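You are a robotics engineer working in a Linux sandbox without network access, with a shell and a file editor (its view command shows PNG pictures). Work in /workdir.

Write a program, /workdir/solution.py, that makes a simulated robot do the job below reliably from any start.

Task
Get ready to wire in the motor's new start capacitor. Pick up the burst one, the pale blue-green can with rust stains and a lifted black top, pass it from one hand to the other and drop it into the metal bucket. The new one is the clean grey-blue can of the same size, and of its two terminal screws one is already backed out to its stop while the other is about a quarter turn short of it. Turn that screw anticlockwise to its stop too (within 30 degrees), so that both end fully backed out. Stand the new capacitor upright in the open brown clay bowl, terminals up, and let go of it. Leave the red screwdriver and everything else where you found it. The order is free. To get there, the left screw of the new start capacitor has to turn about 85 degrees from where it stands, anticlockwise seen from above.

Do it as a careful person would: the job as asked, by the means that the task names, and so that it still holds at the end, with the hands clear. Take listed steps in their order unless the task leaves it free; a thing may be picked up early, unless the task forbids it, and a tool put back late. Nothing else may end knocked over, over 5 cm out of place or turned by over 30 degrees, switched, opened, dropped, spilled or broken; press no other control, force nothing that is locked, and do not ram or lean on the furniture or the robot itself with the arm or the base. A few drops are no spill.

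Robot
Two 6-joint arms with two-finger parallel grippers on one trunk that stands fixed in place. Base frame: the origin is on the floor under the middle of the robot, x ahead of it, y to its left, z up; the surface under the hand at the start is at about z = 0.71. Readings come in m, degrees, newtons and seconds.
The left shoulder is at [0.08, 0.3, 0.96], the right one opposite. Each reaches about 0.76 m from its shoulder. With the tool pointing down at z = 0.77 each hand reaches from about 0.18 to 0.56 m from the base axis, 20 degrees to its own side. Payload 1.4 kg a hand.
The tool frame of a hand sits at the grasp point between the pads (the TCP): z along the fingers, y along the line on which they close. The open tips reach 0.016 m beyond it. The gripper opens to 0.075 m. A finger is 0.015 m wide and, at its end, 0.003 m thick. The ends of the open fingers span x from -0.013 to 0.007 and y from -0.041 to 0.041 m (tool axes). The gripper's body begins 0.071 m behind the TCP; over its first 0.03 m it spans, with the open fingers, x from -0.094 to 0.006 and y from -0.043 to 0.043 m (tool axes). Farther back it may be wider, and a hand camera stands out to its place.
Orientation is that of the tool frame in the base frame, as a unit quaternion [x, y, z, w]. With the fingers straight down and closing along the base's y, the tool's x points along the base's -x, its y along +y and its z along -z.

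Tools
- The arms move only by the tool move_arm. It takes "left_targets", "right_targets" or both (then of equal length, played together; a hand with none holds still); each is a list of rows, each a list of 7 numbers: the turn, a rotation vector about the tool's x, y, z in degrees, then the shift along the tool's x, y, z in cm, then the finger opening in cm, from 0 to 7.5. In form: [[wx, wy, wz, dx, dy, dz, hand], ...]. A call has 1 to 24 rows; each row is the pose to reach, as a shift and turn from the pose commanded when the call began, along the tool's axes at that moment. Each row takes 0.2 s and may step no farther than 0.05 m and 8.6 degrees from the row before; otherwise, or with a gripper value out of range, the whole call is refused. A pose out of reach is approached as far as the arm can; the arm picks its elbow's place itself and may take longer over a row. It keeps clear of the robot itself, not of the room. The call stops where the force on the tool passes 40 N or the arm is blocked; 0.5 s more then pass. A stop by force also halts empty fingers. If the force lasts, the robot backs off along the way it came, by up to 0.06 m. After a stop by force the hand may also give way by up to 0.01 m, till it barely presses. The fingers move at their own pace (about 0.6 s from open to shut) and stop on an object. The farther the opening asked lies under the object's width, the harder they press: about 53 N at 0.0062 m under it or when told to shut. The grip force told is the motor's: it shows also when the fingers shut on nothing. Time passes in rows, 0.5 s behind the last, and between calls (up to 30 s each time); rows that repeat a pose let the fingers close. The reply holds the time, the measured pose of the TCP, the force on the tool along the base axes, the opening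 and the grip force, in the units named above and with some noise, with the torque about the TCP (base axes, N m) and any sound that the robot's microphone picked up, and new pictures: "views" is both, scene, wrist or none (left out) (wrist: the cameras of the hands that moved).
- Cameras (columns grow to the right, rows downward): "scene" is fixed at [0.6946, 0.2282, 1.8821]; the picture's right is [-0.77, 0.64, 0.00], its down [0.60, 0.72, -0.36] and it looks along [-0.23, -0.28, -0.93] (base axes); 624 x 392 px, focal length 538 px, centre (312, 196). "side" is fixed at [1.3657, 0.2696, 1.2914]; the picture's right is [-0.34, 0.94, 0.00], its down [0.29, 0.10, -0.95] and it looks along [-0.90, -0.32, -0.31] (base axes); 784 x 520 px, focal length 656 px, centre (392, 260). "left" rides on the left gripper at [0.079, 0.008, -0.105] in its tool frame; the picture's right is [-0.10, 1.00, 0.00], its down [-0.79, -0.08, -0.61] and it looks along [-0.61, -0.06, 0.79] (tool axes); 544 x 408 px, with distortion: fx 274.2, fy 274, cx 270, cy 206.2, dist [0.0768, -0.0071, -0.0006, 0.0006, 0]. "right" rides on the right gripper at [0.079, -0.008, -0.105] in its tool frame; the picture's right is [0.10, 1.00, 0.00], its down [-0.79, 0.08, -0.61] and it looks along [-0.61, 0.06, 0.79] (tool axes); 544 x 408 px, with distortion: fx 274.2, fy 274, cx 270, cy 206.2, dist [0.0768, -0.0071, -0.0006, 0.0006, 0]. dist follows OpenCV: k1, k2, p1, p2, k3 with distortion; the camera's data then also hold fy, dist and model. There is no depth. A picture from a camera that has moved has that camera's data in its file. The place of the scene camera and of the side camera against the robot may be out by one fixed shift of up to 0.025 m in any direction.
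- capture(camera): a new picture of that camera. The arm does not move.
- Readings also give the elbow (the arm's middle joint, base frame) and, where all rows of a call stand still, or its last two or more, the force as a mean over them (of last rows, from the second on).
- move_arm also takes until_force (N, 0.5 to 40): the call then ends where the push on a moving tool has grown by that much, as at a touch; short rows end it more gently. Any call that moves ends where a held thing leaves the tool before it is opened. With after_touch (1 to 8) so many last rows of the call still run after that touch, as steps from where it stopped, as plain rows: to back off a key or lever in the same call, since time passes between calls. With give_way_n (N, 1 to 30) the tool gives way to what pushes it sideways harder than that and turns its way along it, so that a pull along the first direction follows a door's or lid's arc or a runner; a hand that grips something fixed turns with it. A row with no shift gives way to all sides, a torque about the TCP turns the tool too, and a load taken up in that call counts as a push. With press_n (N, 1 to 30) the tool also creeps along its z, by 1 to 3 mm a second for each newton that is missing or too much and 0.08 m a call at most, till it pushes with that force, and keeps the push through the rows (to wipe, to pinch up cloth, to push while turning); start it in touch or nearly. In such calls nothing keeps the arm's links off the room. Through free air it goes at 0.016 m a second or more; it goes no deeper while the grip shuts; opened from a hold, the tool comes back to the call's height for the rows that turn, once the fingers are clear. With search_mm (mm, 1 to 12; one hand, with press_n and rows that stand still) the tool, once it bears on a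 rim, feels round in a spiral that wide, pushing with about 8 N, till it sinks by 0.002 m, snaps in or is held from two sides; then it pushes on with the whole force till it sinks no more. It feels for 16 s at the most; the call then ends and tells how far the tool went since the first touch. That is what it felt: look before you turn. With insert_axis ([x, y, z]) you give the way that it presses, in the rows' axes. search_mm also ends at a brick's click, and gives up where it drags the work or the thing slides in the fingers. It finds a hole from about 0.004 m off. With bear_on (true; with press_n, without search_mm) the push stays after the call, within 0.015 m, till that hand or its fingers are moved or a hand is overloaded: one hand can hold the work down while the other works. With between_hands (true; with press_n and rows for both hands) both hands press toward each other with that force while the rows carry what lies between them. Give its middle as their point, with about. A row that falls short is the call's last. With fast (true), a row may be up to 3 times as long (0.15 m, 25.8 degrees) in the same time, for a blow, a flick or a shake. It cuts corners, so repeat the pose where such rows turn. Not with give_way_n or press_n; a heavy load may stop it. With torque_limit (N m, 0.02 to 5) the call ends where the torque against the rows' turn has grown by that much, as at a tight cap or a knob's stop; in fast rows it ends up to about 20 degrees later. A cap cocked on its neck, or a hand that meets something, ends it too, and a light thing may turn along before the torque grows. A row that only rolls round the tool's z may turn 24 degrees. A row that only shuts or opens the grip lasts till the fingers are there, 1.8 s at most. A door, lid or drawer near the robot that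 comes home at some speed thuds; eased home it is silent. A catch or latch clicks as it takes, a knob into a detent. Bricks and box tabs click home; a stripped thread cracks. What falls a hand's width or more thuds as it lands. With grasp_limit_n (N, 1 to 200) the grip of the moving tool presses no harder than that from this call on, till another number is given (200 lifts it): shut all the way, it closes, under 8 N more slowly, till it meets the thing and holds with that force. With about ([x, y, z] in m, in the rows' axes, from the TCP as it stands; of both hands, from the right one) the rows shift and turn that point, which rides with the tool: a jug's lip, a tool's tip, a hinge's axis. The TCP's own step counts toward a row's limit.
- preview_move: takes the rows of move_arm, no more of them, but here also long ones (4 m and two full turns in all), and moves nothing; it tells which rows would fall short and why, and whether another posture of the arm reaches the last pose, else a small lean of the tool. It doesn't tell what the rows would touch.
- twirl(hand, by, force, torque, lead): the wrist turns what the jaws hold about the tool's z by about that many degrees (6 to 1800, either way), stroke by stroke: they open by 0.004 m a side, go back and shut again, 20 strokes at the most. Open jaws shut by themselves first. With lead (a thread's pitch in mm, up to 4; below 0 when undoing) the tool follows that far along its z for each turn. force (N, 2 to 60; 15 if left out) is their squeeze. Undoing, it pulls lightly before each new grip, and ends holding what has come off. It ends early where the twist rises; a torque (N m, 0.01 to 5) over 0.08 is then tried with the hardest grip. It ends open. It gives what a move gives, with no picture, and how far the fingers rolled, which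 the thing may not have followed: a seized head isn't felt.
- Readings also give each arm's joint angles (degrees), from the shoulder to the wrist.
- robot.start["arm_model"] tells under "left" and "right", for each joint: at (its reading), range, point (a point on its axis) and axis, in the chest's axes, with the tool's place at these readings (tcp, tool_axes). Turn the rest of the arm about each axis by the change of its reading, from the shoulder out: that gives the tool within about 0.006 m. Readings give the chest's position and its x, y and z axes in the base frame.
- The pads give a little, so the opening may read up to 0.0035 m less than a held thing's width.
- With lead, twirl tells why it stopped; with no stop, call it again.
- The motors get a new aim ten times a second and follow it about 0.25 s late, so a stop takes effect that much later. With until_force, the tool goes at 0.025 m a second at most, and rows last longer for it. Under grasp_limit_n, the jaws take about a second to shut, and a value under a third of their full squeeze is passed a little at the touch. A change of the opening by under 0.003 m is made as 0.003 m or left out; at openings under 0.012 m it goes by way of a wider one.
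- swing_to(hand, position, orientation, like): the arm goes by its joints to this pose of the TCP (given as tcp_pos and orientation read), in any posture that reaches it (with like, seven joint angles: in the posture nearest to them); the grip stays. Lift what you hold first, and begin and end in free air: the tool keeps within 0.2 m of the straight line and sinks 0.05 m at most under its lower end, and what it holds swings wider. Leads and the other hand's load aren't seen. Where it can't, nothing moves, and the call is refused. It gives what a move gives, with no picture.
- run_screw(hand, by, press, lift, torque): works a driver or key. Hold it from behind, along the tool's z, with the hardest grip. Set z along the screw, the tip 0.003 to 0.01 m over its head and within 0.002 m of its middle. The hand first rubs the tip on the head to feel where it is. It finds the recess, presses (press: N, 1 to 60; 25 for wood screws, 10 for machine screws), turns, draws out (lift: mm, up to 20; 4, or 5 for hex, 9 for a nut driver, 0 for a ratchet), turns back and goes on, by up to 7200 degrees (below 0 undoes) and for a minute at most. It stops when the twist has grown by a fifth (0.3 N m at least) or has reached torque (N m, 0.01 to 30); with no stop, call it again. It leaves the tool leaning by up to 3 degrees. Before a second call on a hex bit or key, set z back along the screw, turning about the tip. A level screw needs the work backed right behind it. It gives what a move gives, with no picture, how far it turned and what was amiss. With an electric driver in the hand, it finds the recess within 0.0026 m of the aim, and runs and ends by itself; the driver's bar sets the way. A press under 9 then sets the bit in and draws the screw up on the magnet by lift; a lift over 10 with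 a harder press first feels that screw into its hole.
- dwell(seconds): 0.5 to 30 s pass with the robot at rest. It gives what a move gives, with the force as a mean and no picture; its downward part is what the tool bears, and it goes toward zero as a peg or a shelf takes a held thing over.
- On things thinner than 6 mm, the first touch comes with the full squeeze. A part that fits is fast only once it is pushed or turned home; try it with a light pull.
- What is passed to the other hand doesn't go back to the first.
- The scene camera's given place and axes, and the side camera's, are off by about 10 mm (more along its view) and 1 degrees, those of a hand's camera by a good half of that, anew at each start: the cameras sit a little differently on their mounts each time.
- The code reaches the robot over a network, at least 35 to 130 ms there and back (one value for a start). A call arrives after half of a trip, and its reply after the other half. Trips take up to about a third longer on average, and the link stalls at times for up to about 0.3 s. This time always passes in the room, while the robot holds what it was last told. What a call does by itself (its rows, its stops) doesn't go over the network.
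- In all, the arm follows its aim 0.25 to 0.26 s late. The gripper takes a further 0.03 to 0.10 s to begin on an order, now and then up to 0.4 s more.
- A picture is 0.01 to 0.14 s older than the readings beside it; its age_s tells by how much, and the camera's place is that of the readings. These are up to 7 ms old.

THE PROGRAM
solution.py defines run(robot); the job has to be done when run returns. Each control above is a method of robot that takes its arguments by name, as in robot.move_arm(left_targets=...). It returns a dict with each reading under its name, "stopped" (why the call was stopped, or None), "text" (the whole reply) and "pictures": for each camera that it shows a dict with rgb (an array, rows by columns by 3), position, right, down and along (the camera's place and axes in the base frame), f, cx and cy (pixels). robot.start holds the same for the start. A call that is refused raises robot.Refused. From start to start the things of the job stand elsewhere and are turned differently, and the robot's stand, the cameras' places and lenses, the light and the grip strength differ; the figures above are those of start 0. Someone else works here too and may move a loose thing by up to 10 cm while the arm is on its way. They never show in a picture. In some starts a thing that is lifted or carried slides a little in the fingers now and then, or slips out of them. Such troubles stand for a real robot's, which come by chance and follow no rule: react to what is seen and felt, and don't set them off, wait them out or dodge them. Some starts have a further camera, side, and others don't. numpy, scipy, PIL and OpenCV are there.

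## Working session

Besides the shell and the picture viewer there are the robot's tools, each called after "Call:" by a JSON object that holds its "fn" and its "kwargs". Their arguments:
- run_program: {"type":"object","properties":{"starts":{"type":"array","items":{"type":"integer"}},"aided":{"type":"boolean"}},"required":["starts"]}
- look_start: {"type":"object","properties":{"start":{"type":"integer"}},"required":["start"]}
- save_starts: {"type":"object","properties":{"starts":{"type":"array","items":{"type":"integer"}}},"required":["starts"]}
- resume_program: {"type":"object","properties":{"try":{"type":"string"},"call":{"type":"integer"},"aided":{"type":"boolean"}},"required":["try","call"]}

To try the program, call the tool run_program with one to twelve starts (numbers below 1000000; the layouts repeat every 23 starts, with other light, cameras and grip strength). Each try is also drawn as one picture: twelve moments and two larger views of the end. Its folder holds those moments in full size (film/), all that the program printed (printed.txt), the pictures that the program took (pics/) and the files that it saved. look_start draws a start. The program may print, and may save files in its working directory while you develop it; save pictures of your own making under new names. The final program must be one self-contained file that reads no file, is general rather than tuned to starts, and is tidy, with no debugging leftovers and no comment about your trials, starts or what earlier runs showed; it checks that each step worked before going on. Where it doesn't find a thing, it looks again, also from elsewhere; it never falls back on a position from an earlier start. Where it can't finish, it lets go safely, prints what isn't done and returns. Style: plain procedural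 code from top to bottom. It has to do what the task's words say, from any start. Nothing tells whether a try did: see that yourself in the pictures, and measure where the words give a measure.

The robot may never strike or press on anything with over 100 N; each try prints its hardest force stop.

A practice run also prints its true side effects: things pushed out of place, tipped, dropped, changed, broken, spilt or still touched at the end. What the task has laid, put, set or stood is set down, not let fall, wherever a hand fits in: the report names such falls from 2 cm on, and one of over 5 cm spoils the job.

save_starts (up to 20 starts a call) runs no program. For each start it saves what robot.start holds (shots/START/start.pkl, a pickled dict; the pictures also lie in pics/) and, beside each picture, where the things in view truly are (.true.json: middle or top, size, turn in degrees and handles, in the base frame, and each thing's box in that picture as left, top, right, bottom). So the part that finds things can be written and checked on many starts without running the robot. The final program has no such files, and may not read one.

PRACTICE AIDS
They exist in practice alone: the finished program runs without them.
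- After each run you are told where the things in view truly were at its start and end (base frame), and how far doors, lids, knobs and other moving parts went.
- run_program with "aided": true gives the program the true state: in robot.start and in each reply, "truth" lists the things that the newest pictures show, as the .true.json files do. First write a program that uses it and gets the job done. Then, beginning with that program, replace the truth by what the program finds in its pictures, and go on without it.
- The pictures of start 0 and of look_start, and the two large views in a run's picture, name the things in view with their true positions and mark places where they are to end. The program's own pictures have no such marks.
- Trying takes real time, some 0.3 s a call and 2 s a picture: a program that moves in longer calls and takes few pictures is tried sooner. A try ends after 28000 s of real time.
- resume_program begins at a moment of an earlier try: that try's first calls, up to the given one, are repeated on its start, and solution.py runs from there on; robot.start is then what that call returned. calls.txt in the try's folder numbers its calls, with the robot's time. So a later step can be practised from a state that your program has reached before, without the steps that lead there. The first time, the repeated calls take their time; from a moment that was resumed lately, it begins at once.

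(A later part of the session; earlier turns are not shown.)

Call:
{"fn": "run_program", "kwargs": {"starts": [62,63,68,49,57,51]}}

```text
start 62: the program ran to its end; ended at 482 s after 323 calls; force stops 0; side effects: none; picture: runs/017_start62/film.png
truly, at the start (base frame, m): burst start capacitor middle [0.511, -0.19, 0.735], turned -90.0 degrees; metal bucket middle [0.623, 0.352, 0.84], turned 119.0 degrees; new start capacitor middle [0.529, -0.05, 0.735], turned -90.0 degrees; clay bowl middle [0.792, -0.096, 0.748], turned -119.0 degrees; red screwdriver middle [0.502, -0.397, 0.723], turned -90.0 degrees; metal bucket handle middle [0.704, 0.396, 0.945], turned to 93.0 degrees (shut 93.0, open -93.0)
truly, at the end (base frame, m): burst start capacitor middle [0.657, 0.328, 0.739], turned 103.0 degrees; metal bucket middle [0.625, 0.352, 0.84], turned 119.0 degrees; new start capacitor middle [0.788, -0.1, 0.776], turned 6.0 degrees; clay bowl middle [0.792, -0.096, 0.748], turned -119.0 degrees; red screwdriver middle [0.502, -0.397, 0.723], turned -90.0 degrees
truly, parts that move: metal bucket handle turns from 93 (shut) to -93 (open) degrees: 93 at the start, 93 to 93 on the way, 93 at the end; right screw of the new start capacitor turns from 0 (shut) to 1200 (open) degrees: 1200 at the start, 1200 to 1200 on the way, 1200 at the end; left screw of the new start capacitor turns from 0 (shut) to 1200 (open) degrees: 1110 at the start, 1110 to 1110 on the way, 1110 at the end; meter dial turns from 0 (shut) to 135 (open) degrees: 0 at the start, 0 to 0 on the way, 0 at the end
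ut_in_bowl p [ 0.782 -0.102  0.863] err [ -7.   2. -20.] [-0.6  3.7  0.2] F [0.2, 0.7, -1.0] o 0.0493 q [ 15.  78.  40. -15.  90.   0.]
  310 t461.4 r lower<put_in_bowl p [ 0.781 -0.102  0.84 ] err [ -8.   1. -23.] [-0.6  4.5  0.2] F [-4.8, -0.9, 0.2] o 0.0493 q [ 15.  80.  39. -16.  90.   0.]
  311 t463.1 r lower<put_in_bowl p [ 0.782 -0.102  0.82 ] err [ -8.  -0. -23.] [-0.5  4.6  0.3] F [-7.8, -1.6, 0.0] o 0.0493 q [ 15.  84.  37. -19.  90.  -0.]
  312 t464.7 r lower<put_in_bowl p [ 0.782 -0.101  0.805] err [ -7.  -0. -24.] [-0.3  4.4  0.2] F [-4.0, -1.6, 0.0] o 0.0493 q [ 15.  86.  36. -20.  90.  -0.]
  313 t466.1 r lower<put_in_bowl p [ 0.782 -0.102  0.8  ] err [ -8.  -1. -23.] [-0.1  4.4  0. ] F [-7.8, -1.8, 0.8] o 0.0493 q [ 15.  87.  35. -20.  90.  -0.]
  314 t467.5 r lower<put_in_bowl p [ 0.783 -0.101  0.797] err [ -7.  -1. -20.] [ 0.1  4.1 -0.1] F [-9.3, -2.2, 1.4] o 0.0493 q [ 15.  88.  34. -20.  90.  -0.]
  315 t468.9 r lower<put_in_bowl p [ 0.783 -0.101  0.796] err [ -5.  -1. -15.] [ 0.3  3.3 -0.2] F [-6.3, -1.5, 2.2] o 0.0493 q [ 15.  88.  34. -21.  90.  -0.]
  316 t470.3 r lower<put_in_bowl p [ 0.785 -0.101  0.796] err [-3. -1. -9.] [ 0.2  2.5 -0.2] F [-8.4, -1.9, 1.5] o 0.0493 q [ 15.  90.  32. -21.  90.  -0.]
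  317 t471.3 r rise<lower p [ 0.784 -0.101  0.797] err [ -4.  -1. -20.] [ 0.3  2.3 -0.1] F [9.4, 2.3, -4.4] o 0.0493 q [ 15.  89.  34. -22.  90.  -0.]
  318 t473.3 r set_grip<let_go p [ 0.785 -0.101  0.799] err [ -4.  -1. -18.] [ 0.4  1.6 -0.1] F [-0.1, 0.2, -1.3] o 0.0749 q [ 15.  89.  34. -23.  90.  -0.]
  319 t475.6 r put_in_bowl<stand_new_can p [ 0.73  -0.116  0.83 ] err [ -1.  -0. -11.] [ 0.2  1.  -0.1] F [5.7, 1.9, -2.8] o 0.0749 q [ 15.  67.  74. -42.  90.  -0.]
  320 t477.9 r travel<look_at_can p [ 0.687 -0.127  0.815] err [ -3.  -1. -14.] [ 0.1  1.  -0.3] F [0.4, 0.4, -3.1] o 0.0749 q [ 15.  59.  74. -11.  90.  -0.]
  view 63 right (call 321)
    outline new [ 0.7899 -0.099   0.7685] [ 0.7856 -0.0988  0.7631] 0.74
    label unlike 0.372
    identify new 0.2332 -0.0211 False
    end 144 0.7955
    inked 721 397
    found new [ 0.7856 -0.0988  0.7631] [-0.0781 -0.0386  0.9962] [ 0.743  -0.6685  0.0323]
  view 64 scene (call 322)
    sight bowl 0.6952 [ 0.7912 -0.0985  0.786 ]
    stands [-0.0056 -0.0003 -0.0229] [-0.0781 -0.0386  0.9962]
  323 t482.0 r travel<park p [ 0.304 -0.42   0.898] err [ 4. -0. -2.] [ 0.3 -0.1 -0. ] F [3.5, -1.5, -0.2] o 0.0749 q [-26.  12. 110.  58.  90.  -1.]
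Done: the new capacitor stands in the bowl

start 63: the program ran to its end; ended at 197 s after 149 calls; force stops 0; side effects: cap new is still touched; picture: runs/017_start63/film.png
truly, at the start (base frame, m): burst start capacitor middle [0.561, -0.24, 0.735], turned -90.0 degrees; metal bucket middle [0.612, 0.209, 0.84], turned -41.0 degrees; new start capacitor middle [0.579, -0.1, 0.735], turned -90.0 degrees; clay bowl middle [0.818, -0.227, 0.748], turned 56.0 degrees; red screwdriver middle [0.552, -0.447, 0.723], turned -90.0 degrees; metal bucket handle middle [0.551, 0.139, 0.945], turned to 93.0 degrees (shut 93.0, open -93.0)
truly, at the end (base frame, m): burst start capacitor middle [0.398, -0.192, 0.735], turned -75.0 degrees; metal bucket middle [0.612, 0.209, 0.84], turned -41.0 degrees; new start capacitor middle [0.406, -0.101, 0.735], turned -75.0 degrees; clay bowl middle [0.77, -0.247, 0.748], turned 57.0 degrees; left screw of the burst start capacitor middle [0.45, -0.168, 0.736], turned to 300.0 degrees (shut 0.0, open 1200.0); red screwdriver middle [0.552, -0.447, 0.723], turned -90.0 degrees; metal bucket handle middle [0.551, 0.139, 0.945], turned to 93.0 degrees (shut 93.0, open -93.0)
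truly, parts that move: metal bucket handle turns from 93 (shut) to -93 (open) degrees: 93 at the start, 93 to 93 on the way, 93 at the end; blue reset button slides from 0 (shut) to 6 (open) mm: -0 at the start, -0 to -0 on the way, -0 at the end; green start button slides from 0 (shut) to 6 (open) mm: -0 at the start, -0 to -0 on the way, -0 at the end; right screw of the new start capacitor turns from 0 (shut) to 1200 (open) degrees: 1200 at the start, 1200 to 1200 on the way, 1200 at the end; left screw of the burst start capacitor turns from 0 (shut) to 1200 (open) degrees: 300 at the start, 300 to 300 on the way, 300 at the end
p [ 0.292 -0.096  0.876] err [0. 0. 0.] [0. 0. 0.] F [1.4, -0.3, -1.2] o 0.075 q [ 74.  27. 136. -45. 116. -79.]
stand_new_can: the left arm fell short
  TEXT left hand out of reach, approached as far as the arm can: row 1 (row 1: the arm would meet the robot's body; short by 0.012 m and 0.0 degrees)
  143 t192.5 l recover<attempt p [ 0.292 -0.096  0.876] err [0. 0. 0.] [0. 0. 0.] F [0.7, -0.5, -1.3] o 0.075 q [ 74.  27. 136. -45. 116. -79.]
stand_new_can: the left arm fell short
  TEXT left hand out of reach, approached as far as the arm can: row 1 (row 1: the arm would meet the robot's body; short by 0.011 m and 0.0 degrees)
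  144 t193.3 l recover<attempt p [ 0.292 -0.096  0.876] err [0. 0. 0.] [0. 0. 0.] F [0.6, -0.9, -2.1] o 0.075 q [ 74.  27. 136. -45. 116. -79.]
stand_new_can: the left arm fell short
  TEXT left hand out of reach, approached as far as the arm can: row 1 (row 1: the arm would meet the robot's body; short by 0.013 m and 0.0 degrees)
  145 t194.0 l recover<attempt p [ 0.292 -0.096  0.876] err [0. 0. 0.] [0. 0. 0.] F [0.8, 0.0, -1.6] o 0.075 q [ 74.  27. 136. -45. 116. -79.]
stand_new_can: the left arm fell short
NOT done: the new capacitor stands in the bowl
  TEXT left hand out of reach, approached as far as the arm can: row 1 (row 1: the arm would meet the robot's body; short by 0.011 m and 0.0 degrees)
  146 t194.8 l recover<attempt p [ 0.292 -0.096  0.876] err [0. 0. 0.] [0. 0. 0.] F [1.5, -0.8, -1.7] o 0.075 q [ 74.  27. 136. -45. 116. -79.]
recover: the left arm fell short
  TEXT left hand out of reach, approached as far as the arm can: row 1 (row 1: the arm would meet the robot's body; short by 0.012 m and 0.0 degrees)
  147 t195.6 l recover<attempt p [ 0.292 -0.096  0.876] err [0. 0. 0.] [0. 0. 0.] F [0.8, -0.2, -1.2] o 0.075 q [ 74.  27. 136. -45. 116. -79.]
recover: the left arm fell short
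  TEXT left hand out of reach, approached as far as the arm can: row 1 (row 1: the arm would meet the other arm; short by 0.03 m and 3.0 degrees)
  148 t196.5 l travel<park p [ 0.292 -0.096  0.876] err [0. 0. 0.] [0. 0. 0.] F [-0.3, -0.6, -0.8] o 0.075 q [ 74.  27. 136. -45. 116. -79.]
put_down: the left arm fell short
  TEXT left hand out of reach, approached as far as the arm can: row 1 (row 1: the arm would meet the robot's body; short by 0.013 m and 0.0 degrees)
  149 t197.3 l recover<attempt p [ 0.292 -0.096  0.876] err [0. 0. 0.] [0. 0. 0.] F [1.1, -0.6, -1.5] o 0.075 q [ 74.  27. 136. -45. 116. -79.]
put_down: the left arm fell short

start 68: the program ran to its end; ended at 397 s after 240 calls; force stops 0; side effects: none; picture: runs/017_start68/film.png
truly, at the start (base frame, m): burst start capacitor middle [0.561, -0.19, 0.735], turned -90.0 degrees; metal bucket middle [0.569, 0.337, 0.84], turned -28.0 degrees; new start capacitor middle [0.579, -0.05, 0.735], turned -90.0 degrees; clay bowl middle [0.785, -0.061, 0.748], turned 27.0 degrees; red screwdriver middle [0.552, -0.397, 0.723], turned -90.0 degrees; metal bucket handle middle [0.525, 0.256, 0.945], turned to 93.0 degrees (shut 93.0, open -93.0)
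truly, at the end (base frame, m): burst start capacitor middle [0.561, -0.19, 0.735], turned -90.0 degrees; metal bucket middle [0.569, 0.337, 0.84], turned -28.0 degrees; new start capacitor middle [0.773, -0.058, 0.776], turned -71.0 degrees; clay bowl middle [0.785, -0.061, 0.748], turned 27.0 degrees; red screwdriver middle [0.552, -0.397, 0.723], turned -90.0 degrees; metal bucket handle middle [0.525, 0.256, 0.945], turned to 93.0 degrees (shut 93.0, open -93.0)
truly, parts that move: metal bucket handle turns from 93 (shut) to -93 (open) degrees: 93 at the start, 93 to 93 on the way, 93 at the end; right screw of the new start capacitor turns from 0 (shut) to 1200 (open) degrees: 1200 at the start, 1199.8 to 1200 on the way, 1199.8 at the end; left screw of the burst start capacitor turns from 0 (shut) to 1200 (open) degrees: 300 at the start, 300 to 300 on the way, 300 at the end; left screw of the new start capacitor turns from 0 (shut) to 1200 (open) degrees: 1110 at the start, 1109.4 to 1200 on the way, 1200 at the end
put_in_bowl p [ 0.776 -0.06   0.875] err [ -4.  -2. -19.] [0.3 4.  0. ] F [-3.7, -0.9, 0.5] o 0.0493 q [ 18.  78.  39. -20.  90.   0.]
  227 t373.4 r lower<put_in_bowl p [ 0.775 -0.061  0.857] err [ -4.  -2. -17.] [0.3 3.6 0. ] F [-1.2, -1.2, -0.8] o 0.0493 q [ 18.  80.  40. -22.  90.   0.]
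  228 t375.4 r lower<put_in_bowl p [ 0.773 -0.062  0.834] err [ -6.  -2. -20.] [0.  4.  0.1] F [-4.8, -1.0, 0.6] o 0.0493 q [ 18.  82.  40. -24.  90.   0.]
  229 t377.2 r lower<put_in_bowl p [ 0.774 -0.062  0.809] err [ -7.  -2. -26.] [-0.3  4.8  0. ] F [-7.9, -3.2, 0.9] o 0.0493 q [ 18.  87.  36. -24.  90.   0.]
  230 t378.6 r lower<put_in_bowl p [ 0.776 -0.061  0.804] err [ -7.  -1. -24.] [-0.2  4.7 -0. ] F [-5.8, -1.5, -0.2] o 0.0493 q [ 18.  89.  34. -25.  90.   0.]
  231 t380.0 r lower<put_in_bowl p [ 0.774 -0.062  0.794] err [ -7.  -1. -28.] [-0.1  4.8  0. ] F [-7.7, -2.0, 1.5] o 0.0493 q [ 18.  90.  32. -24.  90.   0.]
  232 t381.4 r lower<put_in_bowl p [ 0.776 -0.062  0.795] err [ -6.  -1. -22.] [-0.1  4.1  0. ] F [-11.4, -3.4, 3.5] o 0.0493 q [ 18.  91.  32. -25.  90.   0.]
  233 t382.8 r lower<put_in_bowl p [ 0.778 -0.061  0.794] err [ -4.  -0. -16.] [-0.   3.7  0. ] F [-5.9, -3.4, 2.0] o 0.0493 q [ 18.  93.  28. -24.  90.   0.]
  234 t383.8 r rise<lower p [ 0.776 -0.062  0.796] err [ -6.  -1. -26.] [-0.1  3.2  0. ] F [3.3, 1.5, -4.3] o 0.0493 q [ 18.  92.  32. -27.  90.   0.]
  235 t385.8 r set_grip<let_go p [ 0.778 -0.061  0.802] err [ -4.  -0. -20.] [-0.1  2.   0.2] F [3.1, 1.5, -1.8] o 0.075 q [ 18.  91.  32. -28.  90.   0.]
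  236 t388.0 r put_in_bowl<stand_new_can p [ 0.723 -0.079  0.828] err [ -2.   0. -13.] [-0.   1.2  0.1] F [5.6, 1.9, -2.7] o 0.075 q [ 18.  70.  73. -48.  90.   0.]
  237 t390.7 r travel<look_at_can p [ 0.676 -0.095  0.812] err [ -5.  -1. -16.] [-0.2  1.1  0.2] F [-0.2, 0.4, -2.9] o 0.075 q [ 18.  59.  74. -12.  90.   0.]
  view 76 right (call 238)
    outline new [ 0.7792 -0.0603  0.7679] [ 0.782  -0.0557  0.7569] 0.8
    label few marks 0.6115 0
    identify new 0.3556 -0.0108 False
    end 144 1.1108
    inked 252 264
    found new [ 0.782  -0.0557  0.7569] [-0.0401  0.0118  0.9991] [ 0.1536  0.9881 -0.0055]
  view 77 scene (call 239)
    sight bowl 0.6585 [ 0.7865 -0.0575  0.786 ]
    stands [-0.0045  0.0018 -0.0291] [-0.0401  0.0118  0.9991]
  240 t396.5 r travel<park p [ 0.301 -0.42   0.901] err [ 1. -0.  1.] [-0.1  0.1  0.1] F [3.8, -0.9, -0.1] o 0.075 q [-26.  12. 110.  58.  90.  -1.]
Done: the new capacitor stands in the bowl

start 49: the program ran to its end; ended at 281 s after 183 calls; force stops 0; side effects: none; picture: runs/017_start49/film.png
truly, at the start (base frame, m): burst start capacitor middle [0.511, -0.24, 0.735], turned -90.0 degrees; metal bucket middle [0.46, 0.212, 0.84], turned -154.0 degrees; new start capacitor middle [0.529, -0.1, 0.735], turned -90.0 degrees; clay bowl middle [0.732, -0.254, 0.748], turned -147.0 degrees; metal bucket handle middle [0.419, 0.295, 0.945], turned to 93.0 degrees (shut 93.0, open -93.0); red screwdriver middle [0.502, -0.447, 0.723], turned -90.0 degrees
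truly, at the end (base frame, m): burst start capacitor middle [0.519, 0.218, 0.775], turned -86.0 degrees; metal bucket middle [0.461, 0.212, 0.84], turned -154.0 degrees; left screw of the new start capacitor middle [0.731, -0.249, 0.829], turned to 1200.0 degrees (shut 0.0, open 1200.0); new start capacitor middle [0.734, -0.258, 0.776], turned -86.0 degrees; clay bowl middle [0.732, -0.254, 0.748], turned -147.0 degrees; metal bucket handle middle [0.419, 0.295, 0.945], turned to 93.0 degrees (shut 93.0, open -93.0); red screwdriver middle [0.502, -0.447, 0.723], turned -90.0 degrees
truly, parts that move: metal bucket handle turns from 93 (shut) to -93 (open) degrees: 93 at the start, 93 to 93 on the way, 93 at the end; left screw of the burst start capacitor turns from 0 (shut) to 1200 (open) degrees: 300 at the start, 300 to 300 on the way, 300 at the end; right screw of the new start capacitor turns from 0 (shut) to 1200 (open) degrees: 1200 at the start, 1200 to 1200 on the way, 1200 at the end; left screw of the new start capacitor turns from 0 (shut) to 1200 (open) degrees: 1110 at the start, 1109.2 to 1200 on the way, 1200 at the end; blue reset button slides from 0 (shut) to 6 (open) mm: -0 at the start, -0 to -0 on the way, -0 at the end; red stop button slides from 0 (shut) to 6 (open) mm: -0 at the start, -0 to -0 on the way, -0 at the end
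.  56.  83. -38.  90.   0.]
  169 t254.9 r lower<put_in_bowl p [ 0.728 -0.256  0.844] err [ -7.  -1. -18.] [-0.   4.   0.1] F [-1.9, 0.6, 0.5] o 0.0496 q [  4.  59.  83. -40.  90.   0.]
  170 t256.9 r lower<put_in_bowl p [ 0.726 -0.257  0.821] err [-10.  -1. -21.] [-0.1  4.4  0.1] F [-3.8, 0.0, 1.3] o 0.0496 q [  4.  62.  83. -43.  90.   0.]
  171 t258.5 r lower<put_in_bowl p [ 0.728 -0.257  0.804] err [-10.  -1. -22.] [-0.   4.5  0.2] F [-5.2, -0.6, 0.3] o 0.0496 q [  4.  65.  82. -45.  90.   0.]
  172 t259.9 r lower<put_in_bowl p [ 0.728 -0.257  0.799] err [-11.  -1. -22.] [-0.1  4.6  0.1] F [-4.7, 0.3, 1.2] o 0.0496 q [  4.  66.  81. -45.  90.   0.]
  173 t261.3 r lower<put_in_bowl p [ 0.729 -0.256  0.794] err [-11.  -1. -21.] [-0.1  4.7  0.1] F [-5.4, 0.2, 0.1] o 0.0496 q [  4.  67.  81. -46.  90.   0.]
  174 t262.7 r lower<put_in_bowl p [ 0.73  -0.256  0.792] err [ -9.  -1. -17.] [-0.2  4.2  0.1] F [-5.4, 0.1, 1.7] o 0.0496 q [  4.  68.  80. -47.  90.   0.]
  175 t264.1 r lower<put_in_bowl p [ 0.732 -0.256  0.792] err [ -5.  -0. -11.] [-0.1  2.6  0.1] F [-4.5, 0.0, 1.4] o 0.0496 q [  4.  68.  80. -48.  90.   0.]
  176 t265.5 r lower<put_in_bowl p [ 0.733 -0.256  0.792] err [-4. -0. -5.] [-0.1  1.9  0.1] F [-6.3, -0.2, 2.5] o 0.0496 q [  4.  69.  80. -49.  90.   0.]
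  177 t266.5 r rise<lower p [ 0.733 -0.257  0.792] err [ -4.  -1. -16.] [-0.1  1.9  0.1] F [5.1, 1.2, -4.1] o 0.0496 q [  4.  69.  80. -49.  90.   0.]
  178 t269.3 r set_grip<let_go p [ 0.733 -0.256  0.792] err [ -4.   0. -17.] [-0.2  1.9  0.1] F [-0.4, 0.4, 0.8] o 0.0751 q [  4.  69.  80. -49.  90.   0.]
  179 t271.5 r put_in_bowl<stand_new_can p [ 0.676 -0.26   0.822] err [ -2.  -0. -10.] [-0.2  1.3  0.1] F [5.7, 0.5, -3.8] o 0.0751 q [  4.  56. 102. -58.  90.   0.]
  180 t275.4 r travel<look_at_can p [ 0.653 -0.262  0.852] err [1. 0. 4.] [ 0.1 -0.6  0.2] F [-1.6, 0.0, -0.4] o 0.0751 q [ 4. 48. 76. 11. 90.  0.]
  view 59 right (call 181)
    outline new [ 0.7369 -0.2563  0.7631] [ 0.7338 -0.2563  0.7607] 0.8929
    label 0.9431 15 0.0796
    identify new 0.2382 -0.0126 True
    found new [ 0.7354 -0.2562  0.7601] [ 0.008  -0.0333  0.9994] [-0.9974 -0.0716  0.0056]
  view 60 scene (call 182)
    sight bowl 0.5474 [ 0.7288 -0.2567  0.786 ]
    stands [ 0.0066  0.0005 -0.0259] [ 0.008  -0.0333  0.9994]
  183 t280.7 r travel<park p [ 0.302 -0.419  0.9  ] err [ 2.  1. -1.] [ 0.1 -0.4  0.2] F [4.4, -2.1, 0.2] o 0.0751 q [-26.  11. 110.  58.  90.  -1.]
Done: the new capacitor stands in the bowl

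start 57: the program ran to its end; ended at 265 s after 167 calls; force stops 0; side effects: none; picture: runs/017_start57/film.png
truly, at the start (base frame, m): burst start capacitor middle [0.511, -0.24, 0.735], turned -90.0 degrees; metal bucket middle [0.498, 0.185, 0.84], turned 1.0 degrees; new start capacitor middle [0.529, -0.1, 0.735], turned -90.0 degrees; clay bowl middle [0.768, -0.043, 0.748], turned -40.0 degrees; red screwdriver middle [0.502, -0.447, 0.723], turned -90.0 degrees; metal bucket handle middle [0.5, 0.092, 0.945], turned to 93.0 degrees (shut 93.0, open -93.0)
truly, at the end (base frame, m): burst start capacitor middle [0.564, 0.164, 0.775], turned 176.0 degrees; metal bucket middle [0.499, 0.185, 0.84], turned 1.0 degrees; new start capacitor middle [0.767, -0.051, 0.776], turned -71.0 degrees; clay bowl middle [0.768, -0.043, 0.748], turned -40.0 degrees; red screwdriver middle [0.502, -0.447, 0.723], turned -90.0 degrees
truly, parts that move: metal bucket handle turns from 93 (shut) to -93 (open) degrees: 93 at the start, 93 to 93 on the way, 93 at the end; right screw of the new start capacitor turns from 0 (shut) to 1200 (open) degrees: 1200 at the start, 1199.9 to 1200 on the way, 1199.9 at the end; left screw of the new start capacitor turns from 0 (shut) to 1200 (open) degrees: 1110 at the start, 1109.7 to 1200 on the way, 1200 at the end; meter dial turns from 0 (shut) to 135 (open) degrees: 0 at the start, 0 to 0 on the way, 0 at the end
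call 153)
    label 0.9187 64 0.0722
    held right 0.8286 [0.0316 0.0006 0.0111] [-0.9653 -0.0044 -0.2611] [0.0315 0.0005 0.0111] [-0.9649 -0.0044 -0.2626]
  154 t241.0 r lower<put_in_bowl p [ 0.762 -0.045  0.857] err [ -8.  -3. -36.] [0.1 4.8 0.2] F [-3.2, -1.7, -3.3] o 0.0492 q [20. 80. 33. -6. 90. -0.]
  155 t243.0 r lower<put_in_bowl p [ 0.766 -0.044  0.857] err [ -6.  -2. -17.] [0.  3.7 0.2] F [1.6, 1.2, -1.0] o 0.0492 q [ 20.  81.  33. -10.  90.  -0.]
  156 t245.1 r lower<put_in_bowl p [ 0.766 -0.045  0.837] err [ -7.  -2. -17.] [0.  3.7 0.2] F [-5.0, -1.4, 0.0] o 0.0492 q [ 20.  83.  33. -12.  90.  -0.]
  157 t247.1 r lower<put_in_bowl p [ 0.764 -0.046  0.815] err [ -7.  -3. -19.] [-0.   3.7  0.2] F [-9.1, -3.6, 0.5] o 0.0492 q [ 20.  85.  33. -13.  90.  -0.]
  158 t248.6 r lower<put_in_bowl p [ 0.766 -0.045  0.812] err [ -6.  -2. -16.] [0.  2.9 0.1] F [-7.0, -2.3, 0.2] o 0.0492 q [ 20.  87.  30. -13.  90.  -0.]
  159 t250.0 r lower<put_in_bowl p [ 0.766 -0.044  0.811] err [ -4.  -1. -10.] [-0.1  2.2  0.1] F [0.0, 0.2, -0.7] o 0.0492 q [ 20.  88.  30. -13.  90.  -0.]
  160 t251.5 r lower<put_in_bowl p [ 0.767 -0.044  0.811] err [-3. -0. -4.] [-0.1  2.   0.1] F [-7.6, -3.4, 2.2] o 0.0492 q [ 20.  88.  30. -13.  90.  -0.]
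  161 t252.6 r rise<lower p [ 0.767 -0.044  0.812] err [ -3.  -1. -15.] [-0.1  1.9  0.1] F [3.0, 0.3, -2.3] o 0.0492 q [ 20.  88.  29. -13.  90.  -0.]
  162 t254.6 r set_grip<let_go p [ 0.768 -0.044  0.814] err [ -2.  -1. -13.] [0.  1.4 0.1] F [8.9, 3.1, -3.1] o 0.075 q [ 20.  88.  29. -13.  90.  -0.]
  163 t256.9 r put_in_bowl<stand_new_can p [ 0.713 -0.064  0.841] err [ -2.  -1. -14.] [-0.1  1.6  0. ] F [7.4, 2.8, -3.5] o 0.075 q [ 20.  64.  72. -32.  90.  -0.]
  164 t258.9 r travel<look_at_can p [ 0.672 -0.079  0.832] err [ 0. -1. -7.] [-0.   0.2 -0.1] F [-0.1, -1.0, -2.1] o 0.075 q [ 20.  57.  74. -10.  90.  -0.]
  view 54 right (call 165)
    outline new [ 0.7698 -0.0429  0.7789] [ 0.7698 -0.0461  0.7776] 0.7018
    label few marks 0.7032 9
    identify new 0.345 -0.0074 False
    end 144 1.0332
    inked 1007 876
    found new [ 0.7698 -0.0461  0.7776] [-0.0533 -0.0686  0.9962] [ 0.7669 -0.6418 -0.0032]
  view 55 scene (call 166)
    sight bowl 0.6514 [ 0.7688 -0.0446  0.786 ]
    stands [ 0.001  -0.0015 -0.0084] [-0.0533 -0.0686  0.9962]
  167 t265.2 r travel<park p [ 0.302 -0.421  0.899] err [ 2. -1. -1.] [ 0.2 -0.  -0.2] F [3.5, -1.8, 0.3] o 0.075 q [-26.  12. 110.  58.  90.  -1.]
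Done: the new capacitor stands in the bowl

start 51: the program ran to its end; ended at 362 s after 241 calls; force stops 0; side effects: none; picture: runs/017_start51/film.png
truly, at the start (base frame, m): burst start capacitor middle [0.511, -0.24, 0.735], turned -90.0 degrees; metal bucket middle [0.702, 0.129, 0.84], turned 161.0 degrees; new start capacitor middle [0.529, -0.1, 0.735], turned -90.0 degrees; clay bowl middle [0.726, -0.142, 0.748], turned 19.0 degrees; red screwdriver middle [0.502, -0.447, 0.723], turned -90.0 degrees; metal bucket handle middle [0.732, 0.217, 0.945], turned to 93.0 degrees (shut 93.0, open -93.0)
truly, at the end (base frame, m): burst start capacitor middle [0.718, 0.158, 0.739], turned -67.0 degrees; metal bucket middle [0.705, 0.131, 0.84], turned 161.0 degrees; left screw of the new start capacitor middle [0.735, -0.141, 0.829], turned to 1200.0 degrees (shut 0.0, open 1200.0); new start capacitor middle [0.74, -0.149, 0.776], turned -75.0 degrees; clay bowl middle [0.726, -0.142, 0.748], turned 19.0 degrees; red screwdriver middle [0.502, -0.447, 0.723], turned -90.0 degrees
truly, parts that move: metal bucket handle turns from 93 (shut) to -93 (open) degrees: 93 at the start, 93 to 93 on the way, 93 at the end; right screw of the new start capacitor turns from 0 (shut) to 1200 (open) degrees: 1200 at the start, 1200 to 1200 on the way, 1200 at the end; left screw of the burst start capacitor turns from 0 (shut) to 1200 (open) degrees: 300 at the start, 300 to 300 on the way, 300 at the end; left screw of the new start capacitor turns from 0 (shut) to 1200 (open) degrees: 1110 at the start, 1109.4 to 1200 on the way, 1200 at the end
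iew 70 right (call 227)
    label 0.9606 67 0.0541
    held right 0.6322 [ 0.0306 -0.001   0.0096] [-0.9799  0.0317 -0.1969] [ 0.0306 -0.001   0.0095] [-0.9798  0.032  -0.1972]
  228 t337.8 r lower<put_in_bowl p [ 0.732 -0.148  0.868] err [ -6.   2. -17.] [-0.3  3.9 -0.2] F [-1.4, 0.9, 0.7] o 0.0494 q [ 13.  60.  76. -35.  90.   2.]
  229 t339.8 r lower<put_in_bowl p [ 0.731 -0.149  0.848] err [ -7.   2. -17.] [-0.2  3.7 -0.1] F [-0.5, -0.1, 0.0] o 0.0494 q [ 13.  62.  77. -38.  90.   2.]
  230 t341.6 r lower<put_in_bowl p [ 0.727 -0.15   0.821] err [-11.   1. -24.] [-0.2  4.8 -0. ] F [-4.9, -0.6, 0.2] o 0.0494 q [ 12.  65.  76. -39.  90.   2.]
  231 t343.1 r lower<put_in_bowl p [ 0.732 -0.15   0.809] err [-10.   0. -24.] [-0.1  4.9  0.1] F [-5.8, -0.2, 0.5] o 0.0494 q [ 12.  68.  74. -41.  90.   2.]
  232 t344.5 r lower<put_in_bowl p [ 0.732 -0.149  0.807] err [ -9.   0. -20.] [-0.2  4.5  0.2] F [-4.7, -0.1, 0.8] o 0.0494 q [ 12.  69.  74. -42.  90.   2.]
  233 t345.9 r lower<put_in_bowl p [ 0.733 -0.149  0.806] err [ -7.   0. -15.] [-0.2  3.2  0.2] F [-6.6, -1.1, 1.9] o 0.0494 q [ 12.  69.  74. -43.  90.   2.]
  234 t347.3 r lower<put_in_bowl p [ 0.735 -0.149  0.806] err [-5.  1. -9.] [-0.1  2.3  0.2] F [-5.9, -0.3, 3.2] o 0.0494 q [ 12.  70.  74. -44.  90.   2.]
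  235 t348.4 r rise<lower p [ 0.736 -0.148  0.808] err [ -5.   1. -19.] [-0.2  2.3  0.2] F [11.8, 3.2, -6.4] o 0.0494 q [ 13.  70.  74. -44.  90.   2.]
  236 t350.4 r set_grip<let_go p [ 0.736 -0.149  0.809] err [ -5.   0. -18.] [-0.2  2.1  0.2] F [5.4, 1.5, -3.2] o 0.0749 q [ 12.  70.  74. -44.  90.   2.]
  237 t352.6 r put_in_bowl<stand_new_can p [ 0.681 -0.161  0.838] err [ -1.   1. -12.] [-0.3  1.6  0.3] F [4.3, 0.4, -3.4] o 0.0749 q [ 12.  56.  97. -54.  90.   2.]
  238 t356.4 r travel<look_at_can p [ 0.658 -0.166  0.866] err [ 1. -1.  5.] [-0.2 -0.7  0.2] F [-7.1, -1.8, -0.1] o 0.0749 q [12. 52. 66. 17. 90.  0.]
  view 71 right (call 239)
    outline new [ 0.74   -0.1467  0.7759] [ 0.7399 -0.1473  0.7699] 0.9688
    label 0.8409 29 0.0317
    identify new 0.4056 -0.0046 True
    found new [ 0.7424 -0.1466  0.7694] [ 0.002  -0.102   0.9948] [-0.9803 -0.1968 -0.0182]
  view 72 scene (call 240)
    sight bowl 0.4939 [ 0.7309 -0.147   0.786 ]
    stands [ 0.0115  0.0004 -0.0166] [ 0.002  -0.102   0.9948]
  241 t361.7 r travel<park p [ 0.304 -0.42   0.899] err [ 4. -0. -1.] [ 0.3  0.2 -0.3] F [4.5, -1.5, 0.3] o 0.0749 q [-26.  12. 110.  58.  90.  -1.]
Done: the new capacitor stands in the bowl
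```

```bash
cd /workdir; for d in runs/017*; do echo $d; grep "^[a-zA-Z]" $d/printed.txt | cut -c1-150; done
```

```text
runs/017_start49
bin_burst_can: the burst can isn't where it was
Done: the burst capacitor is in the bucket
Done: the new capacitor's left screw is backed out
Done: the new capacitor stands in the bowl
runs/017_start51
bin_burst_can: the right hand can't get at the burst can
bin_burst_can: the burst can isn't where it was
Done: the burst capacitor is in the bucket
Done: the new capacitor's left screw is backed out
Done: the new capacitor stands in the bowl
runs/017_start57
Done: the burst capacitor is in the bucket
Done: the new capacitor's left screw is backed out
Done: the new capacitor stands in the bowl
runs/017_start62
Done: the burst capacitor is in the bucket
turn_screw: the can didn't come to rest at the height that it should
turn_screw: the can didn't come to rest at the height that it should
turn_screw: the can didn't come to rest at the height that it should
turn_screw: the can didn't come to rest at the height that it should
turn_screw: the can didn't come to rest at the height that it should
turn_screw: the can didn't come to rest at the height that it should
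turn_screw: the can didn't come to rest at the height that it should
turn_screw: the can didn't come to rest at the height that it should
turn_screw: the can didn't come to rest at the height that it should
turn_screw: the can didn't come to rest at the height that it should
NOT done: the new capacitor's left screw is backed out
put_down: the can didn't come to rest at the height that it should
put_down: the can didn't come to rest at the height that it should
stand_new_can: the bowl can't be reached with this hold
stand_new_can: stopped in row 4 (right hand): the held thing left the tool; the commanded pose is now the measured one
stand_new_can: stopped in row 4 (right hand): the held thing left the tool; the commanded pose is now the measured one
stand_new_can: the bowl can't be reached with this hold
stand_new_can: the bowl can't be reached with this hold
Done: the new capacitor stands in the bowl
runs/017_start63
get_ready: the bowl was moved
bin_burst_can: the left hand doesn't see the can in the right one
bin_burst_can: the left arm fell short
bin_burst_can: the left arm fell short
bin_burst_can: the left arm fell short
bin_burst_can: the left arm fell short
bin_burst_can: the left arm fell short
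bin_burst_can: the left arm fell short
bin_burst_can: the left arm fell short
bin_burst_can: the left arm fell short
bin_burst_can: the left arm fell short
NOT done: the burst capacitor is in the bucket
recover: the left arm fell short
recover: the left arm fell short
put_down: the left arm fell short
put_down: the left arm fell short
turn_screw: the right arm fell short
turn_screw: the left arm fell short
turn_screw: the left arm fell short
turn_screw: the left arm fell short
turn_screw: the left arm fell short
turn_screw: the left arm fell short
turn_screw: the left arm fell short
turn_screw: the left arm fell short
turn_screw: the left arm fell short
turn_screw: the left arm fell short
NOT done: the new capacitor's left screw is backed out
recover: the left arm fell short
recover: the left arm fell short
put_down: the left arm fell short
put_down: the left arm fell short
stand_new_can: the right arm fell short
stand_new_can: the left arm fell short
stand_new_can: the left arm fell short
stand_new_can: the left arm fell short
stand_new_can: the left arm fell short
stand_new_can: the left arm fell short
stand_new_can: the left arm fell short
stand_new_can: the left arm fell short
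stand_new_can: the left arm fell short
stand_new_can: the left arm fell short
NOT done: the new capacitor stands in the bowl
recover: the left arm fell short
recover: the left arm fell short
put_down: the left arm fell short
put_down: the left arm fell short
runs/017_start68
bin_burst_can: a pose is out of the right arm's reach
bin_burst_can: a pose is out of the right arm's reach
bin_burst_can: a pose is out of the right arm's reach
bin_burst_can: a pose is out of the right arm's reach
bin_burst_can: a pose is out of the right arm's reach
bin_burst_can: the right hand was held back on its way
bin_burst_can: a pose is out of the right arm's reach
bin_burst_can: a pose is out of the right arm's reach
bin_burst_can: a pose is out of the right arm's reach
bin_burst_can: a pose is out of the right arm's reach
NOT done: the burst capacitor is in the bucket
Done: the new capacitor's left screw is backed out
Done: the new capacitor stands in the bowl
```

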